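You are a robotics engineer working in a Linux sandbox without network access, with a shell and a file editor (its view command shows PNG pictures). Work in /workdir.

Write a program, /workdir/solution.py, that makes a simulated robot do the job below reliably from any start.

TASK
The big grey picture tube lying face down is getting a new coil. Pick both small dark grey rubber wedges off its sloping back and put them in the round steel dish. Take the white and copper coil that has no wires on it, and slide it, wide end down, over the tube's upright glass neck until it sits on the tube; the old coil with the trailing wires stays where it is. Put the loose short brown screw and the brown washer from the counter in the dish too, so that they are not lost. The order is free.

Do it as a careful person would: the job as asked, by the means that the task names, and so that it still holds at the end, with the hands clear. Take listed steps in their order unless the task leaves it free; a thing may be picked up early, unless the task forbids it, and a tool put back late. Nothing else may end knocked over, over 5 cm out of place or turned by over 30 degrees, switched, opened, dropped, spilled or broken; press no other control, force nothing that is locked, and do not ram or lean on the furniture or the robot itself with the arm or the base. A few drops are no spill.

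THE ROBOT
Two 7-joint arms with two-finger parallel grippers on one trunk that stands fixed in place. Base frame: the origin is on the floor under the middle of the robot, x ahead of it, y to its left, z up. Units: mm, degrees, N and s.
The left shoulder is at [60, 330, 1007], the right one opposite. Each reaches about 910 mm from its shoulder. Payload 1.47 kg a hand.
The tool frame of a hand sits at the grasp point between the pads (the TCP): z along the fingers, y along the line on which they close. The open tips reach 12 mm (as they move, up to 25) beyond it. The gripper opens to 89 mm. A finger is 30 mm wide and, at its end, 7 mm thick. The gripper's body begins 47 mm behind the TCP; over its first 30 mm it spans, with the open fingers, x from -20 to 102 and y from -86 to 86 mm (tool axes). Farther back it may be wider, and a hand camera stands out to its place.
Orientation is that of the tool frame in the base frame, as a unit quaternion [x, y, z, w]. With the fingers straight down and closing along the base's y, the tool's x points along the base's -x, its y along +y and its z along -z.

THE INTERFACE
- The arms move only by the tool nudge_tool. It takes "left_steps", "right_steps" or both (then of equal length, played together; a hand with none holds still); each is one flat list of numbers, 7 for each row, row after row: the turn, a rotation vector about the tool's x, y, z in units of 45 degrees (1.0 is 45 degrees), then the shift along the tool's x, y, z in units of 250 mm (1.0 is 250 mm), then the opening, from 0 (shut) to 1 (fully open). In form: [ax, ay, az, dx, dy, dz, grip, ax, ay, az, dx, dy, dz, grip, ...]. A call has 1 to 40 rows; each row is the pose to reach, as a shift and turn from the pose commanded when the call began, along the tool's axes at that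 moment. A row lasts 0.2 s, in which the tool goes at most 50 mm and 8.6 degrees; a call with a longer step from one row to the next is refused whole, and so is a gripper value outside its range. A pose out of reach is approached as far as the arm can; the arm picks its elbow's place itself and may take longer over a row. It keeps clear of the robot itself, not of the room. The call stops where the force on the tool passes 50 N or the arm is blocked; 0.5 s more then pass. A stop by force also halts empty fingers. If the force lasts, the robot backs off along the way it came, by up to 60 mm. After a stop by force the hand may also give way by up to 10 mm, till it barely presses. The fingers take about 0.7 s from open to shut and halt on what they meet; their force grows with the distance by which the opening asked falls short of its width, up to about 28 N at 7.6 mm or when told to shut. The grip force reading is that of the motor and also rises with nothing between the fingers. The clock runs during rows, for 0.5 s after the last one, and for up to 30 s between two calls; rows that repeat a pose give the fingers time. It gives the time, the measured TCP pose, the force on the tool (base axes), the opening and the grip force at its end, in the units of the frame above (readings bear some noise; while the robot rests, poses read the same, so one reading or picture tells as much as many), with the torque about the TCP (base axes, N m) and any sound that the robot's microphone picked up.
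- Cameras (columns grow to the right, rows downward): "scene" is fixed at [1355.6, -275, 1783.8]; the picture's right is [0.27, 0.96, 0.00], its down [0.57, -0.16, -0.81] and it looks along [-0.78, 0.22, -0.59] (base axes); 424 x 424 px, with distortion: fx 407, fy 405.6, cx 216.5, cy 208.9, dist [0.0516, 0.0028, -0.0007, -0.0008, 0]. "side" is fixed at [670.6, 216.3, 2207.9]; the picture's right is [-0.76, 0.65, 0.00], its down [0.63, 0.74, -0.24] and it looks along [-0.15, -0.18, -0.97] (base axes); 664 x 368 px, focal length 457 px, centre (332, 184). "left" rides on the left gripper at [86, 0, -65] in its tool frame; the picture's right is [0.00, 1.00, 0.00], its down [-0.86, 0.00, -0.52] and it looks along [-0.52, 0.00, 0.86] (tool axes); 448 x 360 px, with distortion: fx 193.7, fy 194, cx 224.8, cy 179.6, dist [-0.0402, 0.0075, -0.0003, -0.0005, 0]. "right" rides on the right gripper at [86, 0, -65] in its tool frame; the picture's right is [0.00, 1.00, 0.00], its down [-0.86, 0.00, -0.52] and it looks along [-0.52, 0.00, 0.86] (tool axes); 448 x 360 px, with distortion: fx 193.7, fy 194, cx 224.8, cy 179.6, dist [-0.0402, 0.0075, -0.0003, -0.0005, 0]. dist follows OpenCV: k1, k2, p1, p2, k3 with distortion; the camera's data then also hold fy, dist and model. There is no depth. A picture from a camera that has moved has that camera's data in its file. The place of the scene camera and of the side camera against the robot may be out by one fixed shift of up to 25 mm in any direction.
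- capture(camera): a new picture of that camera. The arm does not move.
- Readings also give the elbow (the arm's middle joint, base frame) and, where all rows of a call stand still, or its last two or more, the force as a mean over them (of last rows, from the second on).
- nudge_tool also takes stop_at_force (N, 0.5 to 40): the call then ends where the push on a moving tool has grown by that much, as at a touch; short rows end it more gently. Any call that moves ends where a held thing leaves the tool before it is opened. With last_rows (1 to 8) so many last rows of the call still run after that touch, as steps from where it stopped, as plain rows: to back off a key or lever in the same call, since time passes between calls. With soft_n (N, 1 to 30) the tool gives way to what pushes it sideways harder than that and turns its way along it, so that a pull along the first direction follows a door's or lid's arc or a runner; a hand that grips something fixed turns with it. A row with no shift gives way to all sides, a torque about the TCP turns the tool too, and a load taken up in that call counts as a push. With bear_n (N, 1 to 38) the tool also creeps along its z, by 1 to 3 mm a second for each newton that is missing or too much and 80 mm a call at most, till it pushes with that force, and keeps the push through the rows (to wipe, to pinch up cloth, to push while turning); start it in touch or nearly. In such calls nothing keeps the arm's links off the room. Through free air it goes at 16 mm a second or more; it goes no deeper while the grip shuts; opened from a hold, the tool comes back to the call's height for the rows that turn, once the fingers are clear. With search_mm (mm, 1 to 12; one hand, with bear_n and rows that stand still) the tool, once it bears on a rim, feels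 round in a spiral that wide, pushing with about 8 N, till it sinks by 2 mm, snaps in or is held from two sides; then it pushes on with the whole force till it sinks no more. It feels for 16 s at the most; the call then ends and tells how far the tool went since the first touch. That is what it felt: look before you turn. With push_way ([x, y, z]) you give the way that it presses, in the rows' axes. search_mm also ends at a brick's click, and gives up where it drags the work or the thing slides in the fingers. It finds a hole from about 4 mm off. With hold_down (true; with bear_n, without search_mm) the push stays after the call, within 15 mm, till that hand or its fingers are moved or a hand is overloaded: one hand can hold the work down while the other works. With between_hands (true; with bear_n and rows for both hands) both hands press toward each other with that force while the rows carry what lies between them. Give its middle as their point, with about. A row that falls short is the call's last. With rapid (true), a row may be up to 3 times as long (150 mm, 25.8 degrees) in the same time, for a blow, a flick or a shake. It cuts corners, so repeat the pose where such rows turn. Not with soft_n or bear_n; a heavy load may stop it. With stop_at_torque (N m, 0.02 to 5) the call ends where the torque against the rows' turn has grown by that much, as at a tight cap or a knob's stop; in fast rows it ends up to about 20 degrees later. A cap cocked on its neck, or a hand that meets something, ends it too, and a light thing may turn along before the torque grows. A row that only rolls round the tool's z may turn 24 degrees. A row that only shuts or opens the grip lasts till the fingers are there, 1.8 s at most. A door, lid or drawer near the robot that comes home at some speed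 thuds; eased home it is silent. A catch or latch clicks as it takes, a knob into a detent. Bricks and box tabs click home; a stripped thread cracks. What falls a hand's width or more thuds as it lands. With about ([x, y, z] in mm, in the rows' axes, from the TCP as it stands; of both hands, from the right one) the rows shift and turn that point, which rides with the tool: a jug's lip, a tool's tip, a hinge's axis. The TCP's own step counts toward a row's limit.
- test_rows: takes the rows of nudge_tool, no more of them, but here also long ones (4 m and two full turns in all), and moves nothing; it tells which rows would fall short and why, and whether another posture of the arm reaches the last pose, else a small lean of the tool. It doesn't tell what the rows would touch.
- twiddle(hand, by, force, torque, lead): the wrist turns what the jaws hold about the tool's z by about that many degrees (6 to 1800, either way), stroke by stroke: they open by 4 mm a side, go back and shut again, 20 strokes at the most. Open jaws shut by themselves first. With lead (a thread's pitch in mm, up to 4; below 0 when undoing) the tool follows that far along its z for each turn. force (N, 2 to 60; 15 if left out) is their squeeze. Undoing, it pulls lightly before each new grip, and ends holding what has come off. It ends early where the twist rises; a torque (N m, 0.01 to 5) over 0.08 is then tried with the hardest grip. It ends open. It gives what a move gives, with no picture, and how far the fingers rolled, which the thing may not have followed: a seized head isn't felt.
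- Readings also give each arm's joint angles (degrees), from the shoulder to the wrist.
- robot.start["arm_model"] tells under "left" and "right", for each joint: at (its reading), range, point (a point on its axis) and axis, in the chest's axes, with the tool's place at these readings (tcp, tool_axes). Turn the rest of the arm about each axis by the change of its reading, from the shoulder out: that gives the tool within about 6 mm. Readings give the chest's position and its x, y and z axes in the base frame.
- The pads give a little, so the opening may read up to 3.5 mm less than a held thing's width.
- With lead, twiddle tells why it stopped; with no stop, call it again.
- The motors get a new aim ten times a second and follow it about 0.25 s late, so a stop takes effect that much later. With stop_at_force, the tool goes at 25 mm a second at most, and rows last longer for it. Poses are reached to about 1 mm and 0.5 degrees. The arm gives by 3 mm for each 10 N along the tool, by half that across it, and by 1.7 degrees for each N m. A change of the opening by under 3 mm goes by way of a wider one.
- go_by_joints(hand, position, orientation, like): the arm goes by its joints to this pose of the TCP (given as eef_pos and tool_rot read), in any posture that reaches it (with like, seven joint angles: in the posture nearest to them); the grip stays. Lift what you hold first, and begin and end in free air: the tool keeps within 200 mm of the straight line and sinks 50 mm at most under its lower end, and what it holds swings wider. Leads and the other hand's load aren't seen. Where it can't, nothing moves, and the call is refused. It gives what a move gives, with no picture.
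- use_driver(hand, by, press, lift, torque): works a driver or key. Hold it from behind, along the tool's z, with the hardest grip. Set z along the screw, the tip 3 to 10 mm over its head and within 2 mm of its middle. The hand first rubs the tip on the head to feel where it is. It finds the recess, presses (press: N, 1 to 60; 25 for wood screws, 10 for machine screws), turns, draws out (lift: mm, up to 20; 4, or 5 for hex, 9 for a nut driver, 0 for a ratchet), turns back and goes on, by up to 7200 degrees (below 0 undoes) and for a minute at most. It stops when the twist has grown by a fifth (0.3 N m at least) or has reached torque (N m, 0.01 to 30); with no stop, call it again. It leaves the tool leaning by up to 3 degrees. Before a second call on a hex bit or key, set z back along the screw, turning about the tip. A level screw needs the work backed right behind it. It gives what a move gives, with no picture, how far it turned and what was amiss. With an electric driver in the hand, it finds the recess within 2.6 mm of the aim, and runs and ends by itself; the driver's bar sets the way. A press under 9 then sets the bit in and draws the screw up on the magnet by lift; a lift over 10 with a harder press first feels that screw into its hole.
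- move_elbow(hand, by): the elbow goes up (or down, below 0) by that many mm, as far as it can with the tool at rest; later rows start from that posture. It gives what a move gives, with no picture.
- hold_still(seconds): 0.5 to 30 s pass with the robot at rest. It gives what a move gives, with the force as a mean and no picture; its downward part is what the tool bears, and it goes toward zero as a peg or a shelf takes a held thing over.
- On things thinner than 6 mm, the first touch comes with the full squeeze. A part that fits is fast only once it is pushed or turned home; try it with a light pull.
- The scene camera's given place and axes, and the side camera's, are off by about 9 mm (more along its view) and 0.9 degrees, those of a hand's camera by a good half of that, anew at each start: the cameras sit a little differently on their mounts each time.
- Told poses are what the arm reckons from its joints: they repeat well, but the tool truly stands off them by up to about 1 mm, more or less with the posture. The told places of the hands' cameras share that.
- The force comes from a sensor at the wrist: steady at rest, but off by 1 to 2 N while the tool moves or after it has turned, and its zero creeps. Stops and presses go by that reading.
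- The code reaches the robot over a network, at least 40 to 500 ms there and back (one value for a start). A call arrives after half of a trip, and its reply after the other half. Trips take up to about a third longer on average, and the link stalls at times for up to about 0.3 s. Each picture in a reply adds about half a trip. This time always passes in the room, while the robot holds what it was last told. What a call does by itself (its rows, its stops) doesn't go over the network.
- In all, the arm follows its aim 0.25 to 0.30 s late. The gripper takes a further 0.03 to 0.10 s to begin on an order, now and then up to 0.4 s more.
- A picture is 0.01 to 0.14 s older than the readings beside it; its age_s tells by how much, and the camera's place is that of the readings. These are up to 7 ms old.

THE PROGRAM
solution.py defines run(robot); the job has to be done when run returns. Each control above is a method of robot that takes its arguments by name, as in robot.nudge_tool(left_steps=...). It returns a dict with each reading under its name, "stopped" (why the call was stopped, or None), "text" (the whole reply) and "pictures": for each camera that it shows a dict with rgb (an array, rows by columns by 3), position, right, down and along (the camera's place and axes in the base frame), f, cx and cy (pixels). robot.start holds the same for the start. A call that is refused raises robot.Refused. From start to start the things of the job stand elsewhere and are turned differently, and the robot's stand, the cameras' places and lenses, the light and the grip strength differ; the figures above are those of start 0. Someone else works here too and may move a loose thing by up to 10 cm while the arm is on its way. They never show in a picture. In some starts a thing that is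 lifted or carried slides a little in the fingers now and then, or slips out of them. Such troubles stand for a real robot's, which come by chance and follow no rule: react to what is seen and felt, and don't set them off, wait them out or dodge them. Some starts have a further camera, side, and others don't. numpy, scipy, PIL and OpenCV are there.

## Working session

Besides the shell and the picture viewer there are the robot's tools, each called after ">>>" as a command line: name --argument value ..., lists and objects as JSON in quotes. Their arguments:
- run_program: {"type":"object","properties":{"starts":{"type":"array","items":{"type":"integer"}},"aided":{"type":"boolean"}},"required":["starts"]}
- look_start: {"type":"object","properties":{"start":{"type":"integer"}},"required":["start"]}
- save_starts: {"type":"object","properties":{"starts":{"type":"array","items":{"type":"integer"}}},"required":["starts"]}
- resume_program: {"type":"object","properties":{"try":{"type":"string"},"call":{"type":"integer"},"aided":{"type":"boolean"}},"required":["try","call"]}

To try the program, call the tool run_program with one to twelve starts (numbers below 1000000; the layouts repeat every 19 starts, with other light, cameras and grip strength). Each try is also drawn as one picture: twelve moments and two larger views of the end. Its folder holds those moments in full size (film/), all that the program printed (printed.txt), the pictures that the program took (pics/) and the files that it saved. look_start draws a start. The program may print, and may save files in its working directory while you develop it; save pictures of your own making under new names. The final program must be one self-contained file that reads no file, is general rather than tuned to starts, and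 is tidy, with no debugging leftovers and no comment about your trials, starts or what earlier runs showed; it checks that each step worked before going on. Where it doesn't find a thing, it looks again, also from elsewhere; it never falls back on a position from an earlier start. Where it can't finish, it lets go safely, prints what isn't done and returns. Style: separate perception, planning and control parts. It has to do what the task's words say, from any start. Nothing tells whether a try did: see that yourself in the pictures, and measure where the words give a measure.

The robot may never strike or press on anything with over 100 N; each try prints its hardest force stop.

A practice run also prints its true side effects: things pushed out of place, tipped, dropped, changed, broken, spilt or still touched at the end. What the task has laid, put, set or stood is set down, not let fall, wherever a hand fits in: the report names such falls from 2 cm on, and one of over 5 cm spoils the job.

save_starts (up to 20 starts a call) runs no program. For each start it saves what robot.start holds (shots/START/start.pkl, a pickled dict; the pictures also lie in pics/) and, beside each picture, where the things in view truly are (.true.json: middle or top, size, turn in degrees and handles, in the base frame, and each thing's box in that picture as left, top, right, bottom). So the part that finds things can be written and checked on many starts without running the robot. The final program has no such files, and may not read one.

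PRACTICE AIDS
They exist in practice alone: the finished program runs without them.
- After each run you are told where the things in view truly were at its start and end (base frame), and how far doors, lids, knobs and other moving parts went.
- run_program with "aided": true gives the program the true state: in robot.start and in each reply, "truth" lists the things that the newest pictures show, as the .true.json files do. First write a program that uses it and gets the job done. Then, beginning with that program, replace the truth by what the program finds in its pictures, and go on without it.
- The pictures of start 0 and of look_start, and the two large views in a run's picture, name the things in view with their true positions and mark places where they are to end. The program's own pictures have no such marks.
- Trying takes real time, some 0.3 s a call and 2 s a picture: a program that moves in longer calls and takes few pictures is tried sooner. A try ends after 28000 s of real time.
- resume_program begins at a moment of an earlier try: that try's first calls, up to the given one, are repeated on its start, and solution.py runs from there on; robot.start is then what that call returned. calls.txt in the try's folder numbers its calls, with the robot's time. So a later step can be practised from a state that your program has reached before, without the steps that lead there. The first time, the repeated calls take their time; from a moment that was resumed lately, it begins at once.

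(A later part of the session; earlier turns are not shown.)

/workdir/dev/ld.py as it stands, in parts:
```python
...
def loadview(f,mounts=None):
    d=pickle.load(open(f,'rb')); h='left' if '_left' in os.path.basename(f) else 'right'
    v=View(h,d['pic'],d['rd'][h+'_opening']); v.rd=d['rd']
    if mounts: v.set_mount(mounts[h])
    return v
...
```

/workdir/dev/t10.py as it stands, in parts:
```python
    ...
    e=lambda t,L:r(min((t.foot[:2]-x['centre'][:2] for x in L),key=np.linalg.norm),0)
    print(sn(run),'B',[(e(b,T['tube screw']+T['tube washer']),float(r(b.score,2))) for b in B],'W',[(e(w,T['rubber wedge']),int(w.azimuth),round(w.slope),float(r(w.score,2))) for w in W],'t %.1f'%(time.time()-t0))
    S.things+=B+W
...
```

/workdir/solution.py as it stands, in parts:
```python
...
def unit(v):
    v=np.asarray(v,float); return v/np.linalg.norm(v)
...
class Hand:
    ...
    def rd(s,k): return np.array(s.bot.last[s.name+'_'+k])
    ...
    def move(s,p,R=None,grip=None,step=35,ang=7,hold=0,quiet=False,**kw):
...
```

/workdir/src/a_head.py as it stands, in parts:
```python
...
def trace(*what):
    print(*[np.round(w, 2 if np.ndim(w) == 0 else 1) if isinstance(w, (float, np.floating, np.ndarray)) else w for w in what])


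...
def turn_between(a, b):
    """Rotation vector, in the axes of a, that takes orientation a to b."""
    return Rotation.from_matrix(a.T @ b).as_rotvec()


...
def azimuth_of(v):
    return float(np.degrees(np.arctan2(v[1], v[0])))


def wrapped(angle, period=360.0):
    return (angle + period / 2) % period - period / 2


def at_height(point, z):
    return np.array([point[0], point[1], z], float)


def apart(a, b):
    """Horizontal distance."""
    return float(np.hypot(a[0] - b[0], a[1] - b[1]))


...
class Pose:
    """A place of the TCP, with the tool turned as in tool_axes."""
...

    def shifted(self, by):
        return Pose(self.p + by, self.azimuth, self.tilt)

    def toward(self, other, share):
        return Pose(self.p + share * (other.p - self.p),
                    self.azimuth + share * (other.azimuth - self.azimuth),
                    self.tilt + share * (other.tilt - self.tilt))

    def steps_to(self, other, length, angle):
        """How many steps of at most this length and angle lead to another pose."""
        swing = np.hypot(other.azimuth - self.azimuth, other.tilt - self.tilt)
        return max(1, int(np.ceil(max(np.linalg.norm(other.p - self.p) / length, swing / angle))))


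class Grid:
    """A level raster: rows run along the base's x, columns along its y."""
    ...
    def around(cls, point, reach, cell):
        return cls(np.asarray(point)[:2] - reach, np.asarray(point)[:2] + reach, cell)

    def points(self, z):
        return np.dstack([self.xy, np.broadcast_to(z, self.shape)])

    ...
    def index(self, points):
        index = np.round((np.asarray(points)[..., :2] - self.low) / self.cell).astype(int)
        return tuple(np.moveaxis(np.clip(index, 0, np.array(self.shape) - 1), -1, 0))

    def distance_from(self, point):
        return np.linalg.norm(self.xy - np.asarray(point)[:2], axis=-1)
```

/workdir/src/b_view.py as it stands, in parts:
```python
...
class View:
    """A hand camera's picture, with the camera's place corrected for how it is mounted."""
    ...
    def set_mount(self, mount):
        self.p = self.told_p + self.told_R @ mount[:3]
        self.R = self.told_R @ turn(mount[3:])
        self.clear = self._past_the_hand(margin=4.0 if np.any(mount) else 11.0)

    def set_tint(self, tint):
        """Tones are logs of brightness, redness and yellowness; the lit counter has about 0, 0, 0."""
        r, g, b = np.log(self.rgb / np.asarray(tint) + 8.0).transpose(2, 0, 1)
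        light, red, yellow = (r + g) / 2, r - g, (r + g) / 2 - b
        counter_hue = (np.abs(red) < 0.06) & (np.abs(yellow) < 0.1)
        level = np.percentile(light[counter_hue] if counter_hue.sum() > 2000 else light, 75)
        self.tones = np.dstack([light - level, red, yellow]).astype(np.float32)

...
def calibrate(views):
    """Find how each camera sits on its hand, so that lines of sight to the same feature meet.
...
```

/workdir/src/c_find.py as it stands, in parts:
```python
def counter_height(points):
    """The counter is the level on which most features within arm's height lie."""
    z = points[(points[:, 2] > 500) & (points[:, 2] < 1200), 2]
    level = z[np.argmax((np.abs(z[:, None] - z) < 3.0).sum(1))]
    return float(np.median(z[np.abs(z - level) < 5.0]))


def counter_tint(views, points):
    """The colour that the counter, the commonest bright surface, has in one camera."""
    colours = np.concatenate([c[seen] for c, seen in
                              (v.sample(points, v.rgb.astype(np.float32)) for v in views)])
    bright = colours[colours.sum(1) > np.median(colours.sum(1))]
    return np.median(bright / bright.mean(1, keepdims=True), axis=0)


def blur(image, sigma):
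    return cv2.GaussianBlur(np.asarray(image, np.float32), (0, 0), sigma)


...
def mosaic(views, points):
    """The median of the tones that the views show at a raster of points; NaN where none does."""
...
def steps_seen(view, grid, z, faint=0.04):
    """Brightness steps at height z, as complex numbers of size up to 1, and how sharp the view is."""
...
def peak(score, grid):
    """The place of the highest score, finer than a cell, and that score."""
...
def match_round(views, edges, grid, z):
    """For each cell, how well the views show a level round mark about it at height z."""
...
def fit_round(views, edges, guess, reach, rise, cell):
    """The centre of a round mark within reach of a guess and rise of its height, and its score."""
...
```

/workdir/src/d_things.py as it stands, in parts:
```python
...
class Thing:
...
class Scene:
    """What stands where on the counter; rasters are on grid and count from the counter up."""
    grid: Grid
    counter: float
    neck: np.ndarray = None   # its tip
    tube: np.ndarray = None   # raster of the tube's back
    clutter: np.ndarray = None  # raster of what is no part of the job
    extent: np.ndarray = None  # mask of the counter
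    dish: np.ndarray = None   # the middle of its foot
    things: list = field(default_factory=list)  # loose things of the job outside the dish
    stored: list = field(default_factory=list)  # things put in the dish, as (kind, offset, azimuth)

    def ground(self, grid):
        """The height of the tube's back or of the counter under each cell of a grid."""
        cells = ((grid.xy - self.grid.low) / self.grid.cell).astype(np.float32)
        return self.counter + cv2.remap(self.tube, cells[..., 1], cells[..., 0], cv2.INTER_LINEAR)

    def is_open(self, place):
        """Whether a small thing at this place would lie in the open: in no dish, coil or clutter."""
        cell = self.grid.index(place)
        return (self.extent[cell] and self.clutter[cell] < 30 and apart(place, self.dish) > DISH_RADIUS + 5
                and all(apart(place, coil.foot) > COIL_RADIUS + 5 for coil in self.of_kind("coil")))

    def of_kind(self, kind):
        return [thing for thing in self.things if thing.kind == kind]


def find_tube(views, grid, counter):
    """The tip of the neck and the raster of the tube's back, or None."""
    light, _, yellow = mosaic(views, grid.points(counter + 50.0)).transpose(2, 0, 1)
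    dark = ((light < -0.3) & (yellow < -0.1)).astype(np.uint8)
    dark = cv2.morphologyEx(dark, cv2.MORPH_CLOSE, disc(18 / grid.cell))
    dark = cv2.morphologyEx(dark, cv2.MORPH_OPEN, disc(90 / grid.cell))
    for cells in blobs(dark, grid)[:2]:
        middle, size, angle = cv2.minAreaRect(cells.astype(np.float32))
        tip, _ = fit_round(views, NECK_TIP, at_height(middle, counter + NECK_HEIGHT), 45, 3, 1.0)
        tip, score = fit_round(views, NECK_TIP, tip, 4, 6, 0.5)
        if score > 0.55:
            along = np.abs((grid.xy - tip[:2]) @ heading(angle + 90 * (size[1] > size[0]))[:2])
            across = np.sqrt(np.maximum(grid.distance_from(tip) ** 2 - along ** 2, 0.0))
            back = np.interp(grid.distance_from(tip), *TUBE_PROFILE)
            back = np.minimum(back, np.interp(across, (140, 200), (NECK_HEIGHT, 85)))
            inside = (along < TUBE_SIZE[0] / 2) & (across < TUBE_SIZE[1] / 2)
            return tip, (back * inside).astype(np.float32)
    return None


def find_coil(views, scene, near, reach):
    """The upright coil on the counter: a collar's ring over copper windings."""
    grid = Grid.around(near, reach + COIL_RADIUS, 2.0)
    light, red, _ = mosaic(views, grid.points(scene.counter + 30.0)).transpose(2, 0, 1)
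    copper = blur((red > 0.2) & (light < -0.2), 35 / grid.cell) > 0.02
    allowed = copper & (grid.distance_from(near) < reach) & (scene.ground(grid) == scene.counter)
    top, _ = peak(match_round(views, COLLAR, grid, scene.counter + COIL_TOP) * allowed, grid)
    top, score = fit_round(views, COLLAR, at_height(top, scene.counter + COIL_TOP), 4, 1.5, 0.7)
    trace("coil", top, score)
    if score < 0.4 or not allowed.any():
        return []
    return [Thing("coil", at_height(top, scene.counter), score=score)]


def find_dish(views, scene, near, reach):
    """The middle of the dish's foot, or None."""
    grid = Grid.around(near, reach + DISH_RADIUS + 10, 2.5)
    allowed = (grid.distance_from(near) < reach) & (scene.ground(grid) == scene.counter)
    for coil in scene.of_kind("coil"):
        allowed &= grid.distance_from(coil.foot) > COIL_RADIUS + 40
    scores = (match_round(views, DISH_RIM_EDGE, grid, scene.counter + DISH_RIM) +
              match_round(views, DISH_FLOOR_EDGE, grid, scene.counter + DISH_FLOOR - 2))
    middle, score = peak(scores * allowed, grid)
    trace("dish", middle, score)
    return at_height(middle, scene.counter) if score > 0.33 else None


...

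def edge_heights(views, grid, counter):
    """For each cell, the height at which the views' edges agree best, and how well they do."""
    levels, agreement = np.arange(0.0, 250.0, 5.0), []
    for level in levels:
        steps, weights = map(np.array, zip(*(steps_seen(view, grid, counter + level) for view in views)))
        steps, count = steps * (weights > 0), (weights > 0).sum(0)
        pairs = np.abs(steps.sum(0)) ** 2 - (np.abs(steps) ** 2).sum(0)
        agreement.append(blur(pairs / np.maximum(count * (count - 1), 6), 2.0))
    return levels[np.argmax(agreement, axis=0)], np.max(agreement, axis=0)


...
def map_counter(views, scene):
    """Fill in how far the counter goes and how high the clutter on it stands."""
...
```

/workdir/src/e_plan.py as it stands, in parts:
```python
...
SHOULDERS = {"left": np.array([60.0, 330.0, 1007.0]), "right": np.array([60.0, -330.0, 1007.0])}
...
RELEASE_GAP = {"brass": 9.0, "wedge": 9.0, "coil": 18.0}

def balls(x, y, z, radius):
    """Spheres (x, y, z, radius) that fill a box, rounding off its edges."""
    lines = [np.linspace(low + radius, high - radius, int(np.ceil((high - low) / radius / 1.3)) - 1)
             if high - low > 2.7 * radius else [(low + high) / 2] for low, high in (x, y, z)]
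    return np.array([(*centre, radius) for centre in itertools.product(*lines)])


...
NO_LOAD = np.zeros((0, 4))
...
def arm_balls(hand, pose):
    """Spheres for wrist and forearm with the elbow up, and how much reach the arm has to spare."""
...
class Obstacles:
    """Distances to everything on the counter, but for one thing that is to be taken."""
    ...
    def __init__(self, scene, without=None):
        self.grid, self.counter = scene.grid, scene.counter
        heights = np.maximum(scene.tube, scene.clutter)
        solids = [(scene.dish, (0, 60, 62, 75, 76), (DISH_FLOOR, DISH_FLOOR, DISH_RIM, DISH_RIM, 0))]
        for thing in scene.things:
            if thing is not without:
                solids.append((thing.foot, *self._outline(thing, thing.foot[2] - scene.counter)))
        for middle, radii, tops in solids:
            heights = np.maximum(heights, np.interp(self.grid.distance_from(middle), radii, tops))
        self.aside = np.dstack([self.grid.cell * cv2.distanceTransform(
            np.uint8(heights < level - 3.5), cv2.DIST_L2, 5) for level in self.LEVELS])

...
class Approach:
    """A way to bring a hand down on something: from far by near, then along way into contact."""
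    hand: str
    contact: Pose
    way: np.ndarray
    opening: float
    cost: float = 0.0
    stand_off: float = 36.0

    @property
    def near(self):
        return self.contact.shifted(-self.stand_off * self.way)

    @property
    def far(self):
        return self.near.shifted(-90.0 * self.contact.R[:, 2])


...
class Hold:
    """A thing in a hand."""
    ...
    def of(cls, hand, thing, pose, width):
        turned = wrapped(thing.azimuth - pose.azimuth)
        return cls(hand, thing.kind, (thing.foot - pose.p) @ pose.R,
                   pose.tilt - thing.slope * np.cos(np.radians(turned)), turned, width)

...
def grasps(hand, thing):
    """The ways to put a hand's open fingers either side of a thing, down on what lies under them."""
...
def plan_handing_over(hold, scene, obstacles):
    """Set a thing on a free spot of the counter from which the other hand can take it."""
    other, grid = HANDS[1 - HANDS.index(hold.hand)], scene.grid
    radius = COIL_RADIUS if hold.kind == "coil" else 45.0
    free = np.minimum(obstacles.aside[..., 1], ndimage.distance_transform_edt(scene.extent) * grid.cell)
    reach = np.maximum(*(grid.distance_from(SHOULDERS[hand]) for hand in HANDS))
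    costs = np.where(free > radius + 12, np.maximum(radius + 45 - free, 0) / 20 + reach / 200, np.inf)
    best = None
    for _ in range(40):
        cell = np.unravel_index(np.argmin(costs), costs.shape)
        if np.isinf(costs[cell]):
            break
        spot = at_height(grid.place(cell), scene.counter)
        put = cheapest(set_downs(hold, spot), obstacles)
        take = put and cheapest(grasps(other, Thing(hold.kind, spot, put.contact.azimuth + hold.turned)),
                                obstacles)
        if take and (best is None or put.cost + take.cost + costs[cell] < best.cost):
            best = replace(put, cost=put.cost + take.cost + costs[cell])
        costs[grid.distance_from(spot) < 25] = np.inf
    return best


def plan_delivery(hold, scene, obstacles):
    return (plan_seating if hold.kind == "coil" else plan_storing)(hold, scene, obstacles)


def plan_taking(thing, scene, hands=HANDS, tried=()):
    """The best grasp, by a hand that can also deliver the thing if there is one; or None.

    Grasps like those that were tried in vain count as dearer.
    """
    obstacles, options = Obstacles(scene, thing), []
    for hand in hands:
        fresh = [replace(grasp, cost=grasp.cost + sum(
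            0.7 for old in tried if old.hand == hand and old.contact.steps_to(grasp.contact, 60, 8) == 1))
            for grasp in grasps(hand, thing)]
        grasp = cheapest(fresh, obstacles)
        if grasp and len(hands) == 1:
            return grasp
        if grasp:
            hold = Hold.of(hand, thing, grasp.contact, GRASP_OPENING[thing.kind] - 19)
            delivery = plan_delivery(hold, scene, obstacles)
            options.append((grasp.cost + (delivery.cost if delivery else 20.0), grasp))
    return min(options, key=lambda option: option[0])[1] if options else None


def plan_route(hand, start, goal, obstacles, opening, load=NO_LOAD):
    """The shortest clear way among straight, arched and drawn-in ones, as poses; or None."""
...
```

```bash
cd /workdir && python3 - <<'E'
s=open('src/d_things.py').read()
s=s.replace('''    stored: list = field(default_factory=list)  # things put in the dish, as (kind, offset, azimuth)
''','''    stored: list = field(default_factory=list)  # things put in the dish, as (kind, offset, azimuth)
    fitted: list = field(default_factory=list)  # the coil, once it sits on the tube
''')
s=s.replace('''                and all(apart(place, coil.foot) > COIL_RADIUS + 5 for coil in self.of_kind("coil")))''','''                and all(apart(place, coil.foot) > COIL_RADIUS + 5 for coil in self.of_kind("coil") + self.fitted))''')
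s=s.replace('''            return tip, (back * inside).astype(np.float32)''','''            return at_height(tip, (tip[2] + counter + NECK_HEIGHT) / 2), np.float32(back * inside)''')
a=s.index('def find_coil'); b=s.index('def find_dish')
s=s[:a]+'''def find_coil(views, scene, near, reach):
    """The upright coil on the counter: a collar's ring, over copper where the sides are in view."""
    grid, z = Grid.around(near, reach + COIL_RADIUS, 2.0), scene.counter + COIL_TOP
    allowed = (grid.distance_from(near) < reach) & (scene.ground(grid) == scene.counter)
    if len(views) > 1:
        light, red, _ = mosaic(views, grid.points(scene.counter + 30.0)).transpose(2, 0, 1)
        allowed &= blur((red > 0.2) & (light < -0.2), 35 / grid.cell) > 0.02
    top, _ = peak(match_round(views, COLLAR, grid, z) * allowed, grid)
    top, score = fit_round(views, COLLAR, at_height(top, z), 4, 0, 0.7)
    trace("coil", top, score)
    return [Thing("coil", at_height(top, scene.counter), score=score)] if score > 0.42 and allowed.any() else []


def find_fitted_coil(views, scene):
    """The coil, if its collar rings the neck at the depth at which it sits on the tube."""
    top, score = fit_round(views, COLLAR, scene.neck - SEATED_DEPTH * UP, 6, 6, 0.8)
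    trace("fitted", top - scene.neck, score)
    return [Thing("coil", top - COIL_TOP * UP, score=score)] if score > 0.3 else []


'''+s[b:]
a=s.index('def edge_heights')
s=s[:a]+'''FINDERS = {"wedge": find_wedges, "brass": find_brass, "coil": find_coil}


def shows_a_thing(view, point):
    """Whether something lies at a point of the dish's floor, which is smooth by itself."""
    grid = Grid.around(point, 16, 1.0)
    steps, seen = steps_seen(view, grid, point[2] + 3.0, faint=0.08)
    trace("in dish", float(np.percentile(np.abs(steps) * (seen > 0), 90)), float((seen > 0).mean()))
    return np.percentile(np.abs(steps) * (seen > 0), 90) > 0.4


'''+s[a:]
open('src/d_things.py','w').write(s)
s=open('src/e_plan.py').read()
s=s.replace("        for thing in scene.things:\n            if thing is not without","        for thing in scene.things + scene.fitted:\n            if thing is not without")
s=s.replace('''    @property
    def near(self):''','''    def shifted(self, by):
        return replace(self, contact=self.contact.shifted(by))

    @property
    def near(self):''')
open('src/e_plan.py','w').write(s)
E
cat > src/f_arm.py <<'E'


# ======================================================================================
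# Control
# ======================================================================================

class Setback(Exception):
    """A step did not work as planned."""


class Arm:
    """One arm with its gripper and camera. Every move is checked and raises Setback if it fails."""

    def __init__(self, robot, hand):
        self.robot, self.hand, self.reply = robot, hand, robot.start
        self.asked_opening = FULL_OPENING
        self.mount, self.tint = np.zeros(6), np.ones(3)
        self.hold = None
        self.way_out = []  # poses that lead from among the things back to free air

    def read(self, name):
        return np.asarray(self.reply[f"{self.hand}_{name}"], float)

    @property
    def opening(self):
        return float(self.read("opening"))

    @property
    def pose(self):
        _, across, along = Rotation.from_quat(self.read("tool_rot")).as_matrix().T
        ahead = unit(np.cross(UP, across))
        return Pose(self.read("eef_pos"), azimuth_of(ahead), np.degrees(np.arctan2(along @ ahead, -along[2])))

    def look(self):
        view = View(self.hand, self.robot.capture(camera=self.hand)["pictures"][self.hand], self.opening)
        view.set_mount(self.mount)
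        view.set_tint(self.tint)
        return view

    def unfold(self, pose):
        """Go to a pose in the elbow-up posture that the planning assumes."""
        self.reply = self.robot.go_by_joints(hand=self.hand, position=pose.p.tolist(), like=ELBOW_UP,
                                             orientation=Rotation.from_matrix(pose.R).as_quat().tolist())
        self._check_arrival(pose, self.reply["stopped"])

    def reaches(self, poses):
        return not any("fall short" in key for key in self.robot.test_rows(**self._steps(poses)))

    def glide(self, route, step=40.0):
        """Go through some poses in free air, easing into each."""
        poses = []
        for start, goal in zip([self.pose, *route], route):
            shares = np.linspace(0, 1, 1 + start.steps_to(goal, step / 1.5, 5.0))[1:]
            poses += [start.toward(goal, s * s * (3 - 2 * s)) for s in shares] + [goal]
        self._check_arrival(route[-1], self._nudge(poses))

    def feel(self, goal, force=4.0, step=3.0, **options):
        """Go slowly toward a pose; True if a touch ended the move."""
        start = self.pose
        poses = [start.toward(goal, s) for s in np.linspace(0, 1, 1 + start.steps_to(goal, step, 2.0))[1:]]
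        stopped = self._nudge(poses + [goal], stop_at_force=force, **options)
        if stopped and "force" in stopped:
            return True
        self._check_arrival(goal, stopped)
        return False

    def creep(self, goal):
        """Go slowly to a pose close to things, on a way on which nothing should be touched."""
        if self.feel(goal, force=6.0, step=10.0):
            raise Setback("something is in the hand's way")

    def search(self, width, force):
        """Bear down and feel round in a spiral until the load sinks."""
        self._nudge([self.pose] * 3, bear_n=force, search_mm=width, push_way=(-UP @ self.pose.R).tolist())

    def grip(self, opening):
        self.asked_opening = opening
        self.reply = self.robot.nudge_tool(**{f"{self.hand}_steps": [0.0] * 6 + [opening / FULL_OPENING]})

    def _steps(self, poses):
        p, R = self.read("eef_pos"), Rotation.from_quat(self.read("tool_rot")).as_matrix()
        rows = [[*turn_between(R, pose.R) / (np.pi / 4), *(pose.p - p) @ R / 250.0,
                 self.asked_opening / FULL_OPENING] for pose in poses]
        return {f"{self.hand}_steps": np.ravel(rows).tolist()}

    def _nudge(self, poses, **options):
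        """Play rows; returns why they stopped, if they did."""
        for first in range(0, len(poses), 40):
            self.reply = self.robot.nudge_tool(**self._steps(poses[first:first + 40]), **options)
            stopped = self.reply["stopped"]
            trace("  ", self.hand[0], self.pose.p, round(self.pose.azimuth), round(self.pose.tilt), self.opening, self.read("force"), (stopped or "")[:90])
            if self.hold and ("left the tool" in (stopped or "")
                              or self.opening < HELD_WIDTH[self.hold.kind][0]):
                kind, self.hold = self.hold.kind, None
                raise Setback(f"the {NAMES[kind]} slipped out of the fingers")
            if stopped:
                return stopped
        return None

    def _check_arrival(self, goal, stopped):
        if stopped or self.pose.steps_to(goal, 6.0, 3.0) > 1:
            raise Setback(f"the {self.hand} hand did not arrive: {stopped or 'out of reach'}")
E
cat > src/g_job.py <<'E'


def poses(*rows):
    return [Pose(np.array(row[:3], float), *row[3:]) for row in rows]


ELBOW_UP = [0.0, -46.0, 0.0, 114.0, 0.0, 68.0, 0.0]
PARKED = dict(zip(HANDS, poses((360, 400, 1350, 0, 45), (360, -400, 1350, 0, 45))))
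LOOKOUTS = [  # high over the counter; successive surveys take these sets in turn
    {"left": poses((400, 330, 1330, 0, 45), (480, 110, 1330, 35, 48),
                   (540, 300, 1330, 0, 25), (460, 480, 1330, -40, 55)),
     "right": poses((400, -330, 1330, 0, 45), (520, -110, 1320, -35, 42),
                    (620, -260, 1290, 5, 28), (470, -480, 1300, 45, 55))},
    {"left": poses((430, 220, 1330, 20, 48), (480, 40, 1320, -25, 40),
                   (560, 180, 1330, -5, 30), (520, 420, 1340, -15, 35)),
     "right": poses((430, -420, 1300, 15, 38), (580, -380, 1280, -10, 30),
                    (540, -130, 1300, 5, 25), (470, -160, 1320, 40, 48))}]
WORK_AREA = Grid((380, -750), (1100, 700), 3.0)
WANTED = {"wedge": 2, "brass": 2, "coil": 1}
NAMES = {"wedge": "rubber wedge", "brass": "screw or washer", "coil": "coil"}
HELD_WIDTH = {"wedge": (8.0, 25.0), "brass": (3.0, 31.0), "coil": (33.0, 67.0)}
TIP_PLAY = {"wedge": 2.5, "brass": 2.2, "coil": 3.5}  # the tips advance as the fingers shut
MOST_SETBACKS = 6  # for each kind of thing


class Job:
    """The order of the work, and what to do when a step fails."""

    def __init__(self, robot):
        self.arms = {hand: Arm(robot, hand) for hand in HANDS}
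        self.scene, self.surveys = None, 0
        self.setbacks = dict.fromkeys(WANTED, 0)
        self.grasps = []  # all that were tried, the latest last

    # ---- looking ----

    def survey(self):
        """Look over the counter with both hands and find all that is still to be moved."""
        views = []
        for arm in self.arms.values():
            self.park(arm)
        for hand, arm in self.arms.items():
            if not arm.hold:
                arm.grip(0.0)
            for pose in LOOKOUTS[self.surveys % len(LOOKOUTS)][hand]:
                arm.glide([pose], 48.0)
                views.append(arm.look())
            arm.glide([PARKED[hand]], 48.0)
        self.surveys += 1
        scene = self.scene or self.set_up(views)
        middle, scene.things = (650.0, -100.0), []
        if scene.stored or self.grasps:
            scene.fitted = find_fitted_coil(views, scene)
        if not scene.fitted:
            scene.things = find_coil(views, scene, middle, 480)
        dish = find_dish(views, scene, middle, 480)
        if dish is None:
            raise Setback("the dish is not in sight")
        scene.dish = dish
        if self.scene is None:
            map_counter(views, scene)
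            self.scene = scene
        for kind in ("wedge", "brass"):
            if self.missing(kind):
                found = [thing for thing in FINDERS[kind](views, scene, middle, 580)
                         if min(apart(thing.foot, shoulder) for shoulder in SHOULDERS.values()) < 880]
                scene.things += found[:self.missing(kind)]

    def set_up(self, views):
        """Calibrate the cameras on the first views, and find the counter and the tube."""
        for view in views:
            view.set_mount(np.zeros(6))
        mounts, features = calibrate(views)
        counter = counter_height(features)
        for hand, arm in self.arms.items():
            own = [view for view in views if view.hand == hand]
            arm.mount, arm.tint = mounts[hand], counter_tint(own, WORK_AREA.points(counter))
            for view in own:
                view.set_tint(arm.tint)
        tube = find_tube(views, WORK_AREA, counter)
        if tube is None:
            raise Setback("the tube's neck is not in sight")
        trace("counter", counter, "neck", tube[0])
        return Scene(WORK_AREA, counter, *tube)

    def find_again(self, arm, thing):
        """Correct a thing's place from a close look; returns the shift, and whether it was moved."""
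        others = [other for other in self.scene.of_kind(thing.kind) if other is not thing]
        found = [seen for seen in FINDERS[thing.kind]([arm.look()], self.scene, thing.foot, 125)
                 if all(apart(seen.foot, other.foot) > 12 for other in others)]
        if not found:
            raise Setback(f"the {NAMES[thing.kind]} is not where it was seen")
        seen = min(found, key=lambda seen: apart(seen.foot, thing.foot))
        shift, turned = seen.foot - thing.foot, wrapped(seen.azimuth - thing.azimuth)
        thing.foot, thing.azimuth, thing.slope = seen.foot, seen.azimuth, seen.slope
        return shift, np.linalg.norm(shift) > 7 or abs(turned) > 10

    def find_collar(self, arm, view):
        """Measure how the coil lies in the hand; returns the middle of its collar's top."""
        pose = arm.pose
        expected = pose.p + pose.R @ arm.hold.foot + COIL_TOP * UP
        top, score = fit_round([view], COLLAR, expected, 12, 7.5, 0.5)
        trace("collar", top - expected, score)
        if score < 0.4:
            raise Setback("the coil's collar is not in sight between the fingers")
        arm.hold = replace(arm.hold, foot=(top - COIL_TOP * UP - pose.p) @ pose.R)
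        return top

    # ---- getting about ----

    def travel(self, arm, goal):
        load = arm.hold.balls() if arm.hold else NO_LOAD
        route = plan_route(arm.hand, arm.pose, goal, Obstacles(self.scene), arm.opening, load)
        if route is None:
            raise Setback(f"the {arm.hand} hand has no clear way")
        arm.glide(route, 30.0 if arm.hold else 45.0)

    def back_out(self, arm):
        route, arm.way_out = arm.way_out, []
        if route:
            arm.glide(route, 20.0)

    def park(self, arm):
        self.back_out(arm)
        if arm.pose.steps_to(PARKED[arm.hand], 10, 5) > 1:
            self.travel(arm, PARKED[arm.hand]) if self.scene else arm.glide([PARKED[arm.hand]])

    def go_in(self, arm, approach):
        arm.way_out = [approach.far]
        arm.creep(approach.near)
        arm.way_out = [approach.near, approach.far]

    def touch_down(self, arm, approach, early, late):
        """Go on from near until a touch, which has to come about where it is expected."""
        touched = arm.feel(approach.contact.shifted((late + 3) * approach.way))
        beyond = (arm.pose.p - approach.contact.p) @ approach.way
        trace("touch", touched, beyond)
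        if not touched or not -early < beyond < late:
            raise Setback(f"the touch came {beyond:+.0f} mm from where it was expected" if touched
                          else "nothing was felt where a touch was expected")

    # ---- the steps of the job ----

    def aim_at(self, thing):
        """Bring an open hand near a thing, looking again until it is where the grasp expects it."""
        for _ in range(4):
            grasp = plan_taking(thing, self.scene, self.grasps)
            if grasp is None:
                raise Setback(f"no hand can get at the {NAMES[thing.kind]}")
            arm = self.arms[grasp.hand]
            trace("grasp", thing.kind, grasp.hand, grasp.contact.p, grasp.contact.azimuth, grasp.contact.tilt, grasp.cost)
            self.park(self.arms[other_hand(grasp.hand)])
            arm.grip(grasp.opening)
            self.travel(arm, grasp.far)
            if not arm.reaches([grasp.near, grasp.contact]):
                self.grasps.append(grasp)
                continue
            shift, moved = self.find_again(arm, thing)
            if moved:
                continue
            grasp = grasp.shifted(shift)
            self.go_in(arm, grasp)
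            shift, moved = self.find_again(arm, thing)
            if not moved:
                return arm, grasp.shifted(shift)
            self.back_out(arm)
        raise Setback(f"the {NAMES[thing.kind]} does not stay in reach")

    def take(self, thing):
        arm, grasp = self.aim_at(thing)
        self.grasps.append(grasp)
        arm.glide([grasp.near])
        self.touch_down(arm, grasp, early=8.0, late=10.0)
        play = -TIP_PLAY[thing.kind] * grasp.way
        arm.glide([arm.pose.shifted(play)])
        arm.grip(0.0)
        least, most = HELD_WIDTH[thing.kind]
        trace("held", arm.opening)
        if not least < arm.opening < most:
            arm.grip(grasp.opening)
            raise Setback(f"the fingers did not close on the {NAMES[thing.kind]}")
        arm.hold = Hold.of(arm.hand, thing, grasp.contact.shifted(play), arm.opening)
        self.scene.things = [other for other in self.scene.things if other is not thing]
        if thing.kind == "coil":
            arm.way_out = [arm.pose.shifted(58.0 * UP)]
        self.back_out(arm)
        if thing.kind == "coil":
            self.find_collar(arm, arm.look())

    def deliver(self, arm):
        obstacles = Obstacles(self.scene)
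        approach = plan_delivery(arm.hold, self.scene, obstacles)
        if approach:
            (self.seat if arm.hold.kind == "coil" else self.store)(arm, approach)
            return
        approach = plan_handing_over(arm.hold, self.scene, obstacles)
        if approach is None:
            raise Setback(f"there is no free spot for the {NAMES[arm.hold.kind]} that both hands reach")
        self.scene.things.append(self.set_down(arm, approach))

    def let_go(self, arm):
        """Open the hand on a thing that stands, and tell where it stands."""
        hold, pose, arm.hold = arm.hold, arm.pose, None
        arm.grip(min(arm.opening + RELEASE_GAP[hold.kind], FULL_OPENING))
        return Thing(hold.kind, pose.p + pose.R @ hold.foot, wrapped(pose.azimuth + hold.turned))

    def set_down(self, arm, approach):
        """Stand the held thing on the counter or the tube."""
        self.travel(arm, approach.near)
        arm.way_out = [approach.near]
        self.touch_down(arm, approach, early=12.0, late=12.0)
        thing = self.let_go(arm)
        arm.way_out = [approach.near, approach.far]
        self.back_out(arm)
        return replace(thing, foot=at_height(thing.foot, self.scene.counter + self.scene.tube[WORK_AREA.index(thing.foot)]))

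    def store(self, arm, approach):
        """Set the held thing on the dish's floor and see that it lies there."""
        scene = self.scene
        trace("store", approach.contact.p, approach.contact.azimuth, approach.contact.tilt, approach.cost)
        self.travel(arm, approach.far)
        dish = find_dish([arm.look()], scene, scene.dish, 125)
        if dish is None:
            raise Setback("the dish is not where it was seen")
        shift, scene.dish = dish - scene.dish, dish
        if np.linalg.norm(shift) > 8:
            return
        approach = approach.shifted(shift)
        self.go_in(arm, approach)
        self.touch_down(arm, approach, early=20.0, late=8.0)
        thing = self.let_go(arm)
        scene.stored.append((thing.kind, thing.foot - dish, thing.azimuth))
        self.back_out(arm)
        if not shows_a_thing(arm.look(), at_height(thing.foot, scene.counter + DISH_FLOOR)):
            scene.stored.pop()
            raise Setback(f"the {NAMES[thing.kind]} is not to be seen in the dish")

    def centre_on_neck(self, arm):
        """With the neck's tip just under the collar's top, shift until it is seen in its middle."""
        for _ in range(5):
            view = arm.look()
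            top = self.find_collar(arm, view)
            tip, score = fit_round([view], NECK_TIP, self.scene.neck, 8, 0, 0.4)
            trace("tip", tip - top, score)
            if score < 0.35:
                raise Setback("the neck's tip is not in sight through the collar")
            if apart(tip, top) < 0.45:
                return
            arm.glide([arm.pose.shifted(at_height(tip - top, 0.0))])

    def seat(self, arm, approach):
        """Slide the coil down the neck, and let go only once the tube bears it."""
        neck = self.scene.neck

        def with_collar(under_tip):
            pose = arm.pose
            return pose.shifted((neck[2] - under_tip - COIL_TOP - (pose.p + pose.R @ arm.hold.foot)[2]) * UP)

        def depth():
            return with_collar(0.0).p[2] - arm.pose.p[2]

        self.travel(arm, approach.contact)
        arm.glide([arm.pose.shifted(at_height(neck - self.find_collar(arm, arm.look()), 0.0))])
        arm.way_out = [arm.pose]
        for attempt in range(3):
            arm.creep(with_collar(-8.0))
            self.centre_on_neck(arm)
            touched = arm.feel(with_collar(SEATED_DEPTH + 14.0), force=5.0)
            if touched and depth() < SEATED_DEPTH / 2 and attempt > 0:
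                arm.search(width=4.0, force=6.0)
                touched = arm.feel(with_collar(SEATED_DEPTH + 14.0), force=5.0)
            trace("seat", touched, depth())
            if touched and abs(depth() - SEATED_DEPTH) < 8.0:
                break
            arm.glide([with_collar(-14.0)], 10.0)
        else:
            raise Setback("the coil does not slide down the neck")
        self.let_go(arm)
        arm.way_out = [arm.pose.shifted(-90.0 * arm.pose.R[:, 2])]
        self.back_out(arm)
        self.scene.fitted = find_fitted_coil([arm.look()], self.scene)
        if not self.scene.fitted:
            raise Setback("the coil is not to be seen on the tube")

    # ---- the whole ----

    def missing(self, kind):
        if self.scene is None:
            return WANTED[kind]
        done = [entry[0] for entry in self.scene.stored] + [coil.kind for coil in self.scene.fitted]
        return WANTED[kind] - done.count(kind)

    def advance(self, kind):
        """Do the next step for one kind of thing."""
        holding = [arm for arm in self.arms.values() if arm.hold]
        if holding:
            self.deliver(holding[0])
        elif self.scene and self.scene.of_kind(kind):
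            self.take(min(self.scene.of_kind(kind), key=lambda thing: sum(
                apart(grasp.contact.p, thing.foot) < 40 for grasp in self.grasps)))
        else:
            raise Setback(f"no {NAMES[kind]} is in sight")

    def put_back(self):
        """Stand what a hand still holds where it was taken from."""
        for arm in self.arms.values():
            if arm.hold:
                self.back_out(arm)
                self.scene.things.append(self.set_down(arm, replace(self.grasps[-1], way=-UP, stand_off=58.0)))

    def work(self):
        for hand, arm in self.arms.items():
            arm.unfold(PARKED[hand])
        stale = True
        for kind in WANTED:
            while self.missing(kind) and self.setbacks[kind] < MOST_SETBACKS:
                try:
                    if stale:
                        if kind == "coil":
                            self.put_back()
                        self.survey()
                        stale = False
                    else:
                        self.advance(kind)
                except Setback as setback:
                    print(f"Setback: {setback}.")
                    self.setbacks[kind] += 1
                    stale = True
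            self.put_back()

    def finish(self):
        for step in [self.put_back] + [lambda arm=arm: self.park(arm) for arm in self.arms.values()]:
            try:
                step()
            except Setback as setback:
                print(f"While leaving: {setback}.")
        undone = [f"{self.missing(kind)} x {NAMES[kind]}" for kind in WANTED if self.missing(kind)]
        print("Not done: " + ", ".join(undone) + "." if undone else
              "Done: the coil sits on the tube; the wedges, the screw and the washer are in the dish.")


def run(robot):
    job = Job(robot)
    try:
        job.work()
    except (Setback, robot.Refused) as reason:
        print(f"Stopping: {reason}")
    job.finish()
E
python3 - <<'E'
s=open('/workdir/src/e_plan.py').read()
s=s.replace('''def plan_taking(thing, scene, hands=HANDS, tried=()):''','''def plan_taking(thing, scene, tried=()):''').replace("    for hand in hands:\n        fresh","    for hand in HANDS:\n        fresh").replace('''        if grasp and len(hands) == 1:
            return grasp
''','')
s=s.replace("other, grid = HANDS[1 - HANDS.index(hold.hand)], scene.grid","other, grid = other_hand(hold.hand), scene.grid")
s=s.replace('''def balls(x, y''','''def other_hand(hand):
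    return HANDS[1 - HANDS.index(hand)]


def balls(x, y''')
open('/workdir/src/e_plan.py','w').write(s)
E
cat > dev/debug.py <<'E'


import pickle as _pk
_n = [0]
def _look(self):
    pic = self.robot.capture(camera=self.hand)["pictures"][self.hand]
    import sys
    tag = sys._getframe(1).f_code.co_name
    _pk.dump({'pic': pic, 'rd': {k: v for k, v in self.reply.items() if k not in ('pictures', 'text')}, 'mount': self.mount, 'tint': self.tint}, open(f'snap{_n[0]:02d}_{self.hand}_{tag}.pkl', 'wb'))
    print('snap', _n[0], tag, 't', self.reply['t']); _n[0] += 1
    view = View(self.hand, pic, self.opening)
    view.set_mount(self.mount)
    view.set_tint(self.tint)
    return view
Arm.look = _look
_finish = Job.finish
def _fin(self):
    if self.scene: _pk.dump(self.scene.__dict__ | {'grid': None, 'things': [t.__dict__ for t in self.scene.things], 'fitted': []}, open('scene.pkl', 'wb'))
    _finish(self)
Job.finish = _fin
E
cat > dev/build.sh <<'E'
cd /workdir; cat src/[a-z]_*.py dev/debug.py "$@" > solution.py; python3 -c "import ast;ast.parse(open('/workdir/solution.py').read())"
E
sh dev/build.sh
python3 -W ignore - <<'E'
exec(open('/workdir/dev/ld.py').read())
for S in LOOKOUTS:
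    for h in HANDS: print(h,[round(arm_balls(h,p)[1]) for p in S[h]])
v=loadview(glob.glob('/workdir/runs/008_start15/snap37*')[0])
print(fit_round([v],COLLAR,np.array([660,250,1165.]),12,6,0.8))
for k,z in ((29,1009.5),(33,1255.5),(34,1235.5)):
    v=loadview(glob.glob(f'/workdir/runs/008_start15/snap{k}*')[0]); p=np.array(v.rd['left_eef_pos']); 
    c=fit_round([v],COLLAR,at_height(p+[5,0,0],z),14,7.5,0.5); print(k,c,fit_round([v],NECK_TIP,at_height(c[0],1232),8,0,0.4))
E
```

```text
left [191, 53, 49, 99]
right [191, 31, 47, 108]
left [142, 106, 46, 73]
right [152, 90, 48, 163]
(array([ 661.08752055,  247.72427546, 1171.        ]), 0.6341354846954346)
29 (array([ 616.63180412, -251.17370218, 1009.5       ]), 0.8930823802947998) (array([ 600.93180412, -266.87370218, 1232.        ]), 0.0)
33 (array([ 662.58254146,  249.51706885, 1255.5       ]), 0.9058064222335815) (array([ 662.49315193,  247.67619395, 1232.        ]), 0.9041256904602051)
34 (array([ 662.88950505,  250.13751247, 1235.5       ]), 0.9057937860488892) (array([ 662.23888203,  247.53045039, 1232.        ]), 0.9285301566123962)
```

>>> run_program --starts '[3]'

```text
start 3: the program ran to its end; ended at 343 s after 170 calls; force stops 0; side effects: none; picture: runs/010_start3/film.png
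truly, at the start (base frame, mm): rubber wedge middle [623.0, 227.0, 1050.0], turned 163.0 degrees; steel parts dish middle [586.0, -299.0, 921.0], turned 67.0 degrees; rubber wedge middle [676.0, 116.0, 1052.0], turned -112.0 degrees; spare yoke middle [893.0, -213.0, 955.0], turned 108.0 degrees; picture tube middle [737.0, 196.0, 1066.0], turned -90.0 degrees; tube screw middle [572.0, -479.0, 911.0], turned -106.0 degrees; tube washer middle [700.0, -313.0, 901.0], turned 69.0 degrees; degaussing lead middle [775.0, 233.0, 1006.0]
truly, at the end (base frame, mm): rubber wedge middle [570.0, -329.0, 921.0], turned 128.0 degrees; steel parts dish middle [586.0, -299.0, 921.0], turned 67.0 degrees; rubber wedge middle [613.0, -285.0, 920.0], turned 176.0 degrees; spare yoke middle [710.0, 200.0, 1110.0], turned 139.0 degrees; picture tube middle [737.0, 196.0, 1066.0], turned -90.0 degrees; tube screw middle [570.0, -277.0, 925.0], turned -99.0 degrees; tube washer middle [598.0, -325.0, 915.0], turned 108.0 degrees
7.6 -223.4 1091. ] 8 60 72.7 [-0.2  0.1 -0.7] 
snap 34 find_again t 261.8
coil [ 892.3 -213.3 1010.3] 0.96
   r [ 887.1 -214.3 1045.7] 8 60 72.7 [ 0.4 -0.3  0.4] 
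snap 35 find_again t 266.4
coil [ 892.8 -213.3 1010.3] 0.97
   r [ 886.7 -213.8 1046.7] 8 60 72.7 [ 0.7 -0.1  0.2] 
   r [ 886.5 -214.2 1008.9] 8 60 72.7 [-0.4 -0.4  0.7] stopped in row 16 (right hand): the force on the tool changed by as much as was asked; the
touch True 1.25
   r [ 886.6 -214.2 1012. ] 8 60 72.7 [-0.2 -0.6 -0.4] 
held 54.4
   r [ 886.9 -214.1 1070.3] 8 60 54.4 [-0.2 -0.4 -5.1] 
snap 36 take t 275.9
collar [-0.1 -1.5  1.5] 0.88
   r [ 720.9 -166.4 1073.5] 14 60 54.4 [ 0.  -0.4 -4.7] 
   r [ 722.3 -164.6 1012.6] 14 60 54.4 [-0.1  0.4 -2.9] stopped in row 23 (right hand): the force on the tool changed by as much as was asked; the
touch True -0.45
   r [ 645.6 -183.7 1118.8] 14 60 72.0 [ 0.   0.3 -0.2] 
grasp coil left [ 723.3 -160.9 1010.2] -36.5 60 0.01
   r [ 360.2 -401.8 1349.1] 0 45 72.0 [-0.2  0.4 -0.1] 
   l [ 661.3 -114.9 1090.5] -36 60 73.3 [ 0.1  0.1 -0.1] 
snap 37 find_again t 299.6
coil [ 728.2 -162.9 1010.3] 0.91
   l [ 722.4 -158.8 1046.1] -36 60 73.3 [ 0.2  0.1 -0.1] 
snap 38 find_again t 304.1
coil [ 728.7 -163.8 1010.3] 0.97
   l [ 724.3 -159.7 1046.4] -36 60 73.3 [-0.2  0.1 -0.3] 
   l [ 723.3 -160.1 1009.7] -36 60 73.3 [ 0.4 -0.2  1.2] stopped in row 16 (left hand): the force on the tool changed by as much as was asked; the 
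touch True 0.45
   l [ 723.4 -160.  1012.6] -36 60 73.3 [0.1 0.  0.1] 
held 56.9
   l [ 723.6 -159.5 1070.7] -37 60 56.9 [ 0.1 -0.2 -4.9] 
snap 39 take t 313.3
collar [-1.1 -2.8  1.5] 0.9
   l [ 701.9  203.1 1365.1] -11 60 56.9 [ 0.2 -0.5 -4.4] 
snap 40 seat t 320.9
collar [-0.9 -0.  -1.5] 0.89
   l [ 702.7  204.5 1365.1] -11 60 56.9 [ 0.2 -0.1 -4.6] 
   l [ 702.5  203.8 1242.8] -11 60 56.9 [ 0.  -0.3 -4.5] 
snap 41 centre_on_neck t 327.8
collar [ 0.6 -0.1  0. ] 0.9
tip [ 0.9  0.7 -7.4] 0.95
   l [ 703.4  204.3 1242.9] -11 60 56.9 [ 0.  -0.1 -4.8] 
snap 42 centre_on_neck t 329.0
collar [-0.2  0.3  1.5] 0.9
tip [-0.2  0.1 -9. ] 0.93
   l [ 703.2  204.3 1167.9] -11 60 56.9 [ 0.9  0.  -2.6] stopped in row 29 (left hand): the force on the tool changed by as much as was asked; the 
seat True 65.93
   l [ 626.4  220.  1212.4] -11 60 75.2 [ 0.1 -0.1  0.2] 
snap 43 seat t 339.2
fitted [ -3.4   1.1 -61. ] 0.62
   l [ 359.5  398.6 1350.8] 0 45 75.2 [ 0.1 -0.2  0.3] 
Done: the coil sits on the tube; the wedges, the screw and the washer are in the dish.
```

View /workdir/runs/010_start3/film.png

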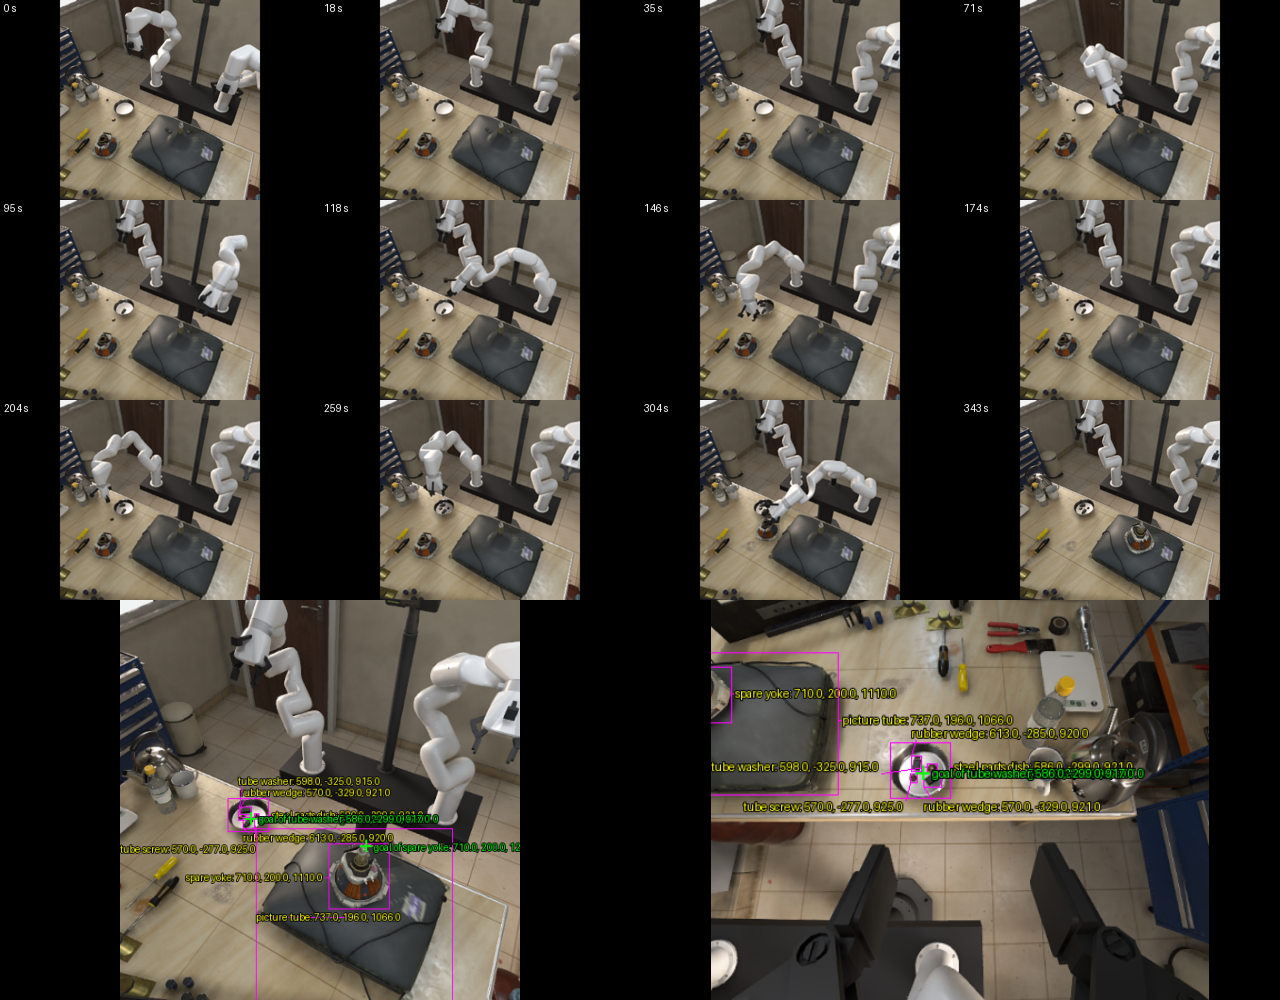

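```bash
cd /workdir && cp solution.py dev/solution_v1.py && grep -v "^   [lr] \|^snap" runs/010_start3/printed.txt | head -75 | sed 's/  */ /g' | tr '\n' ';' | cut -c1-3500
```

```text
counter 900.85 neck [ 709.1 199.8 1232.1];coil [ 891.4 -212.4 1010.3] 0.66;dish [ 585.8 -297.6] 0.61;wedge [676.9 114.7] 69.0 0.61;wedge [621.2 226.3] 342.0 0.53;wedge [1123.5 -91.2] 3.0 0.33;brass [ 699.1 -310.8] 492.75 0.44 1.0;brass [1138.8 -28.2] 344.25 0.22 0.9;brass [ 573.2 -476.9] 315.0 0.53 1.0;solution.py:704: RuntimeWarning: overflow encountered in multiply; self.aside = np.dstack([self.grid.cell * cv2.distanceTransform(;grasp wedge right [ 671.5 100.8 1068.1] 69.0 36.09 0.37;wedge [621.5 229.1] 339.0 0.56;wedge [676.4 116.3] 66.0 0.49;wedge [676.1 115.5] 69.0 0.58;wedge [621.3 228.4] 339.0 0.54;touch True -0.9;held 18.7;store [ 601.6 -284.3 944.5] 4.82 20.22 -1.0;dish [ 585.7 -301. ] 0.58;touch True -2.96;in dish 0.78 1.0;grasp wedge left [ 607. 231. 1067.8] -18.0 36.36 0.08;wedge [621.6 226.2] 345.0 0.67;wedge [641.8 338.7] 276.0 0.32;wedge [621. 226.4] 345.0 0.6;wedge [643.1 334.5] 276.0 0.29;touch True 2.51;held 18.7;store [ 560.5 -310.9 943.4] -52.01 40.48 0.0;dish [ 581.8 -302.2] 0.49;touch True -1.86;in dish 0.87 1.0;grasp brass right [ 701.6 -310.7 925.5] 1.72 6 0.5;brass [ 701.1 -313.7] 515.25 0.47 1.0;brass [ 702.6 -313.5] 569.25 0.51 1.0;touch True 0.93;held 0.0;Setback: the fingers did not close on the screw or washer.;fitted [ 1.1 -5. -67. ] 0.13;coil [ 891.8 -212.5 1010.3] 0.67;dish [ 584.7 -298.8] 0.64;brass [ 700.7 -324.8] 522.0 0.48 1.0;brass [1204.4 -267.8] 393.75 0.41 0.74;brass [ 573.8 -476.9] 294.75 0.55 1.0;brass [1097.3 239.7] 222.75 0.1 0.54;brass [1142.6 -124.1] 195.75 -0.33 0.64;grasp brass right [ 573.8 -476.9 924. ] -30.96 0 0.01;brass [ 572.2 -479.8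] 389.25 0.62 1.0;brass [ 571.8 -480.1] 474.75 0.64 1.0;touch True 0.53;held 20.3;store [ 570.7 -274.6 940.2] -23.81 0.0 -0.37;dish [ 584.7 -301.1] 0.71;touch True 0.53;in dish 0.95 1.0;grasp brass right [ 703.1 -325.5 925.5] -14.54 6 0.51;brass [ 702.9 -328.3] 517.5 0.47 1.0;brass [ 703.4 -328.7] 560.25 0.49 1.0;touch True 0.62;held 25.2;store [ 600.7 -324.2 941.7] 30.49 6.0 1.91;dish [ 585.9 -300.3] 0.71;touch True -0.04;in dish 0.95 1.0;grasp coil right [ 885.6 -213.3 1010.2] 8.04 60 0.0;coil [ 892.3 -213.3 1010.3] 0.96;coil [ 892.8 -213.3 1010.3] 0.97;touch True 1.25;held 54.4;collar [-0.1 -1.5 1.5] 0.88;touch True -0.45;grasp coil left [ 723.3 -160.9 1010.2] -36.5 60 0.01;coil [ 728.2 -162.9 1010.3] 0.91;coil [ 728.7 -163.8 1010.3] 0.97;
```

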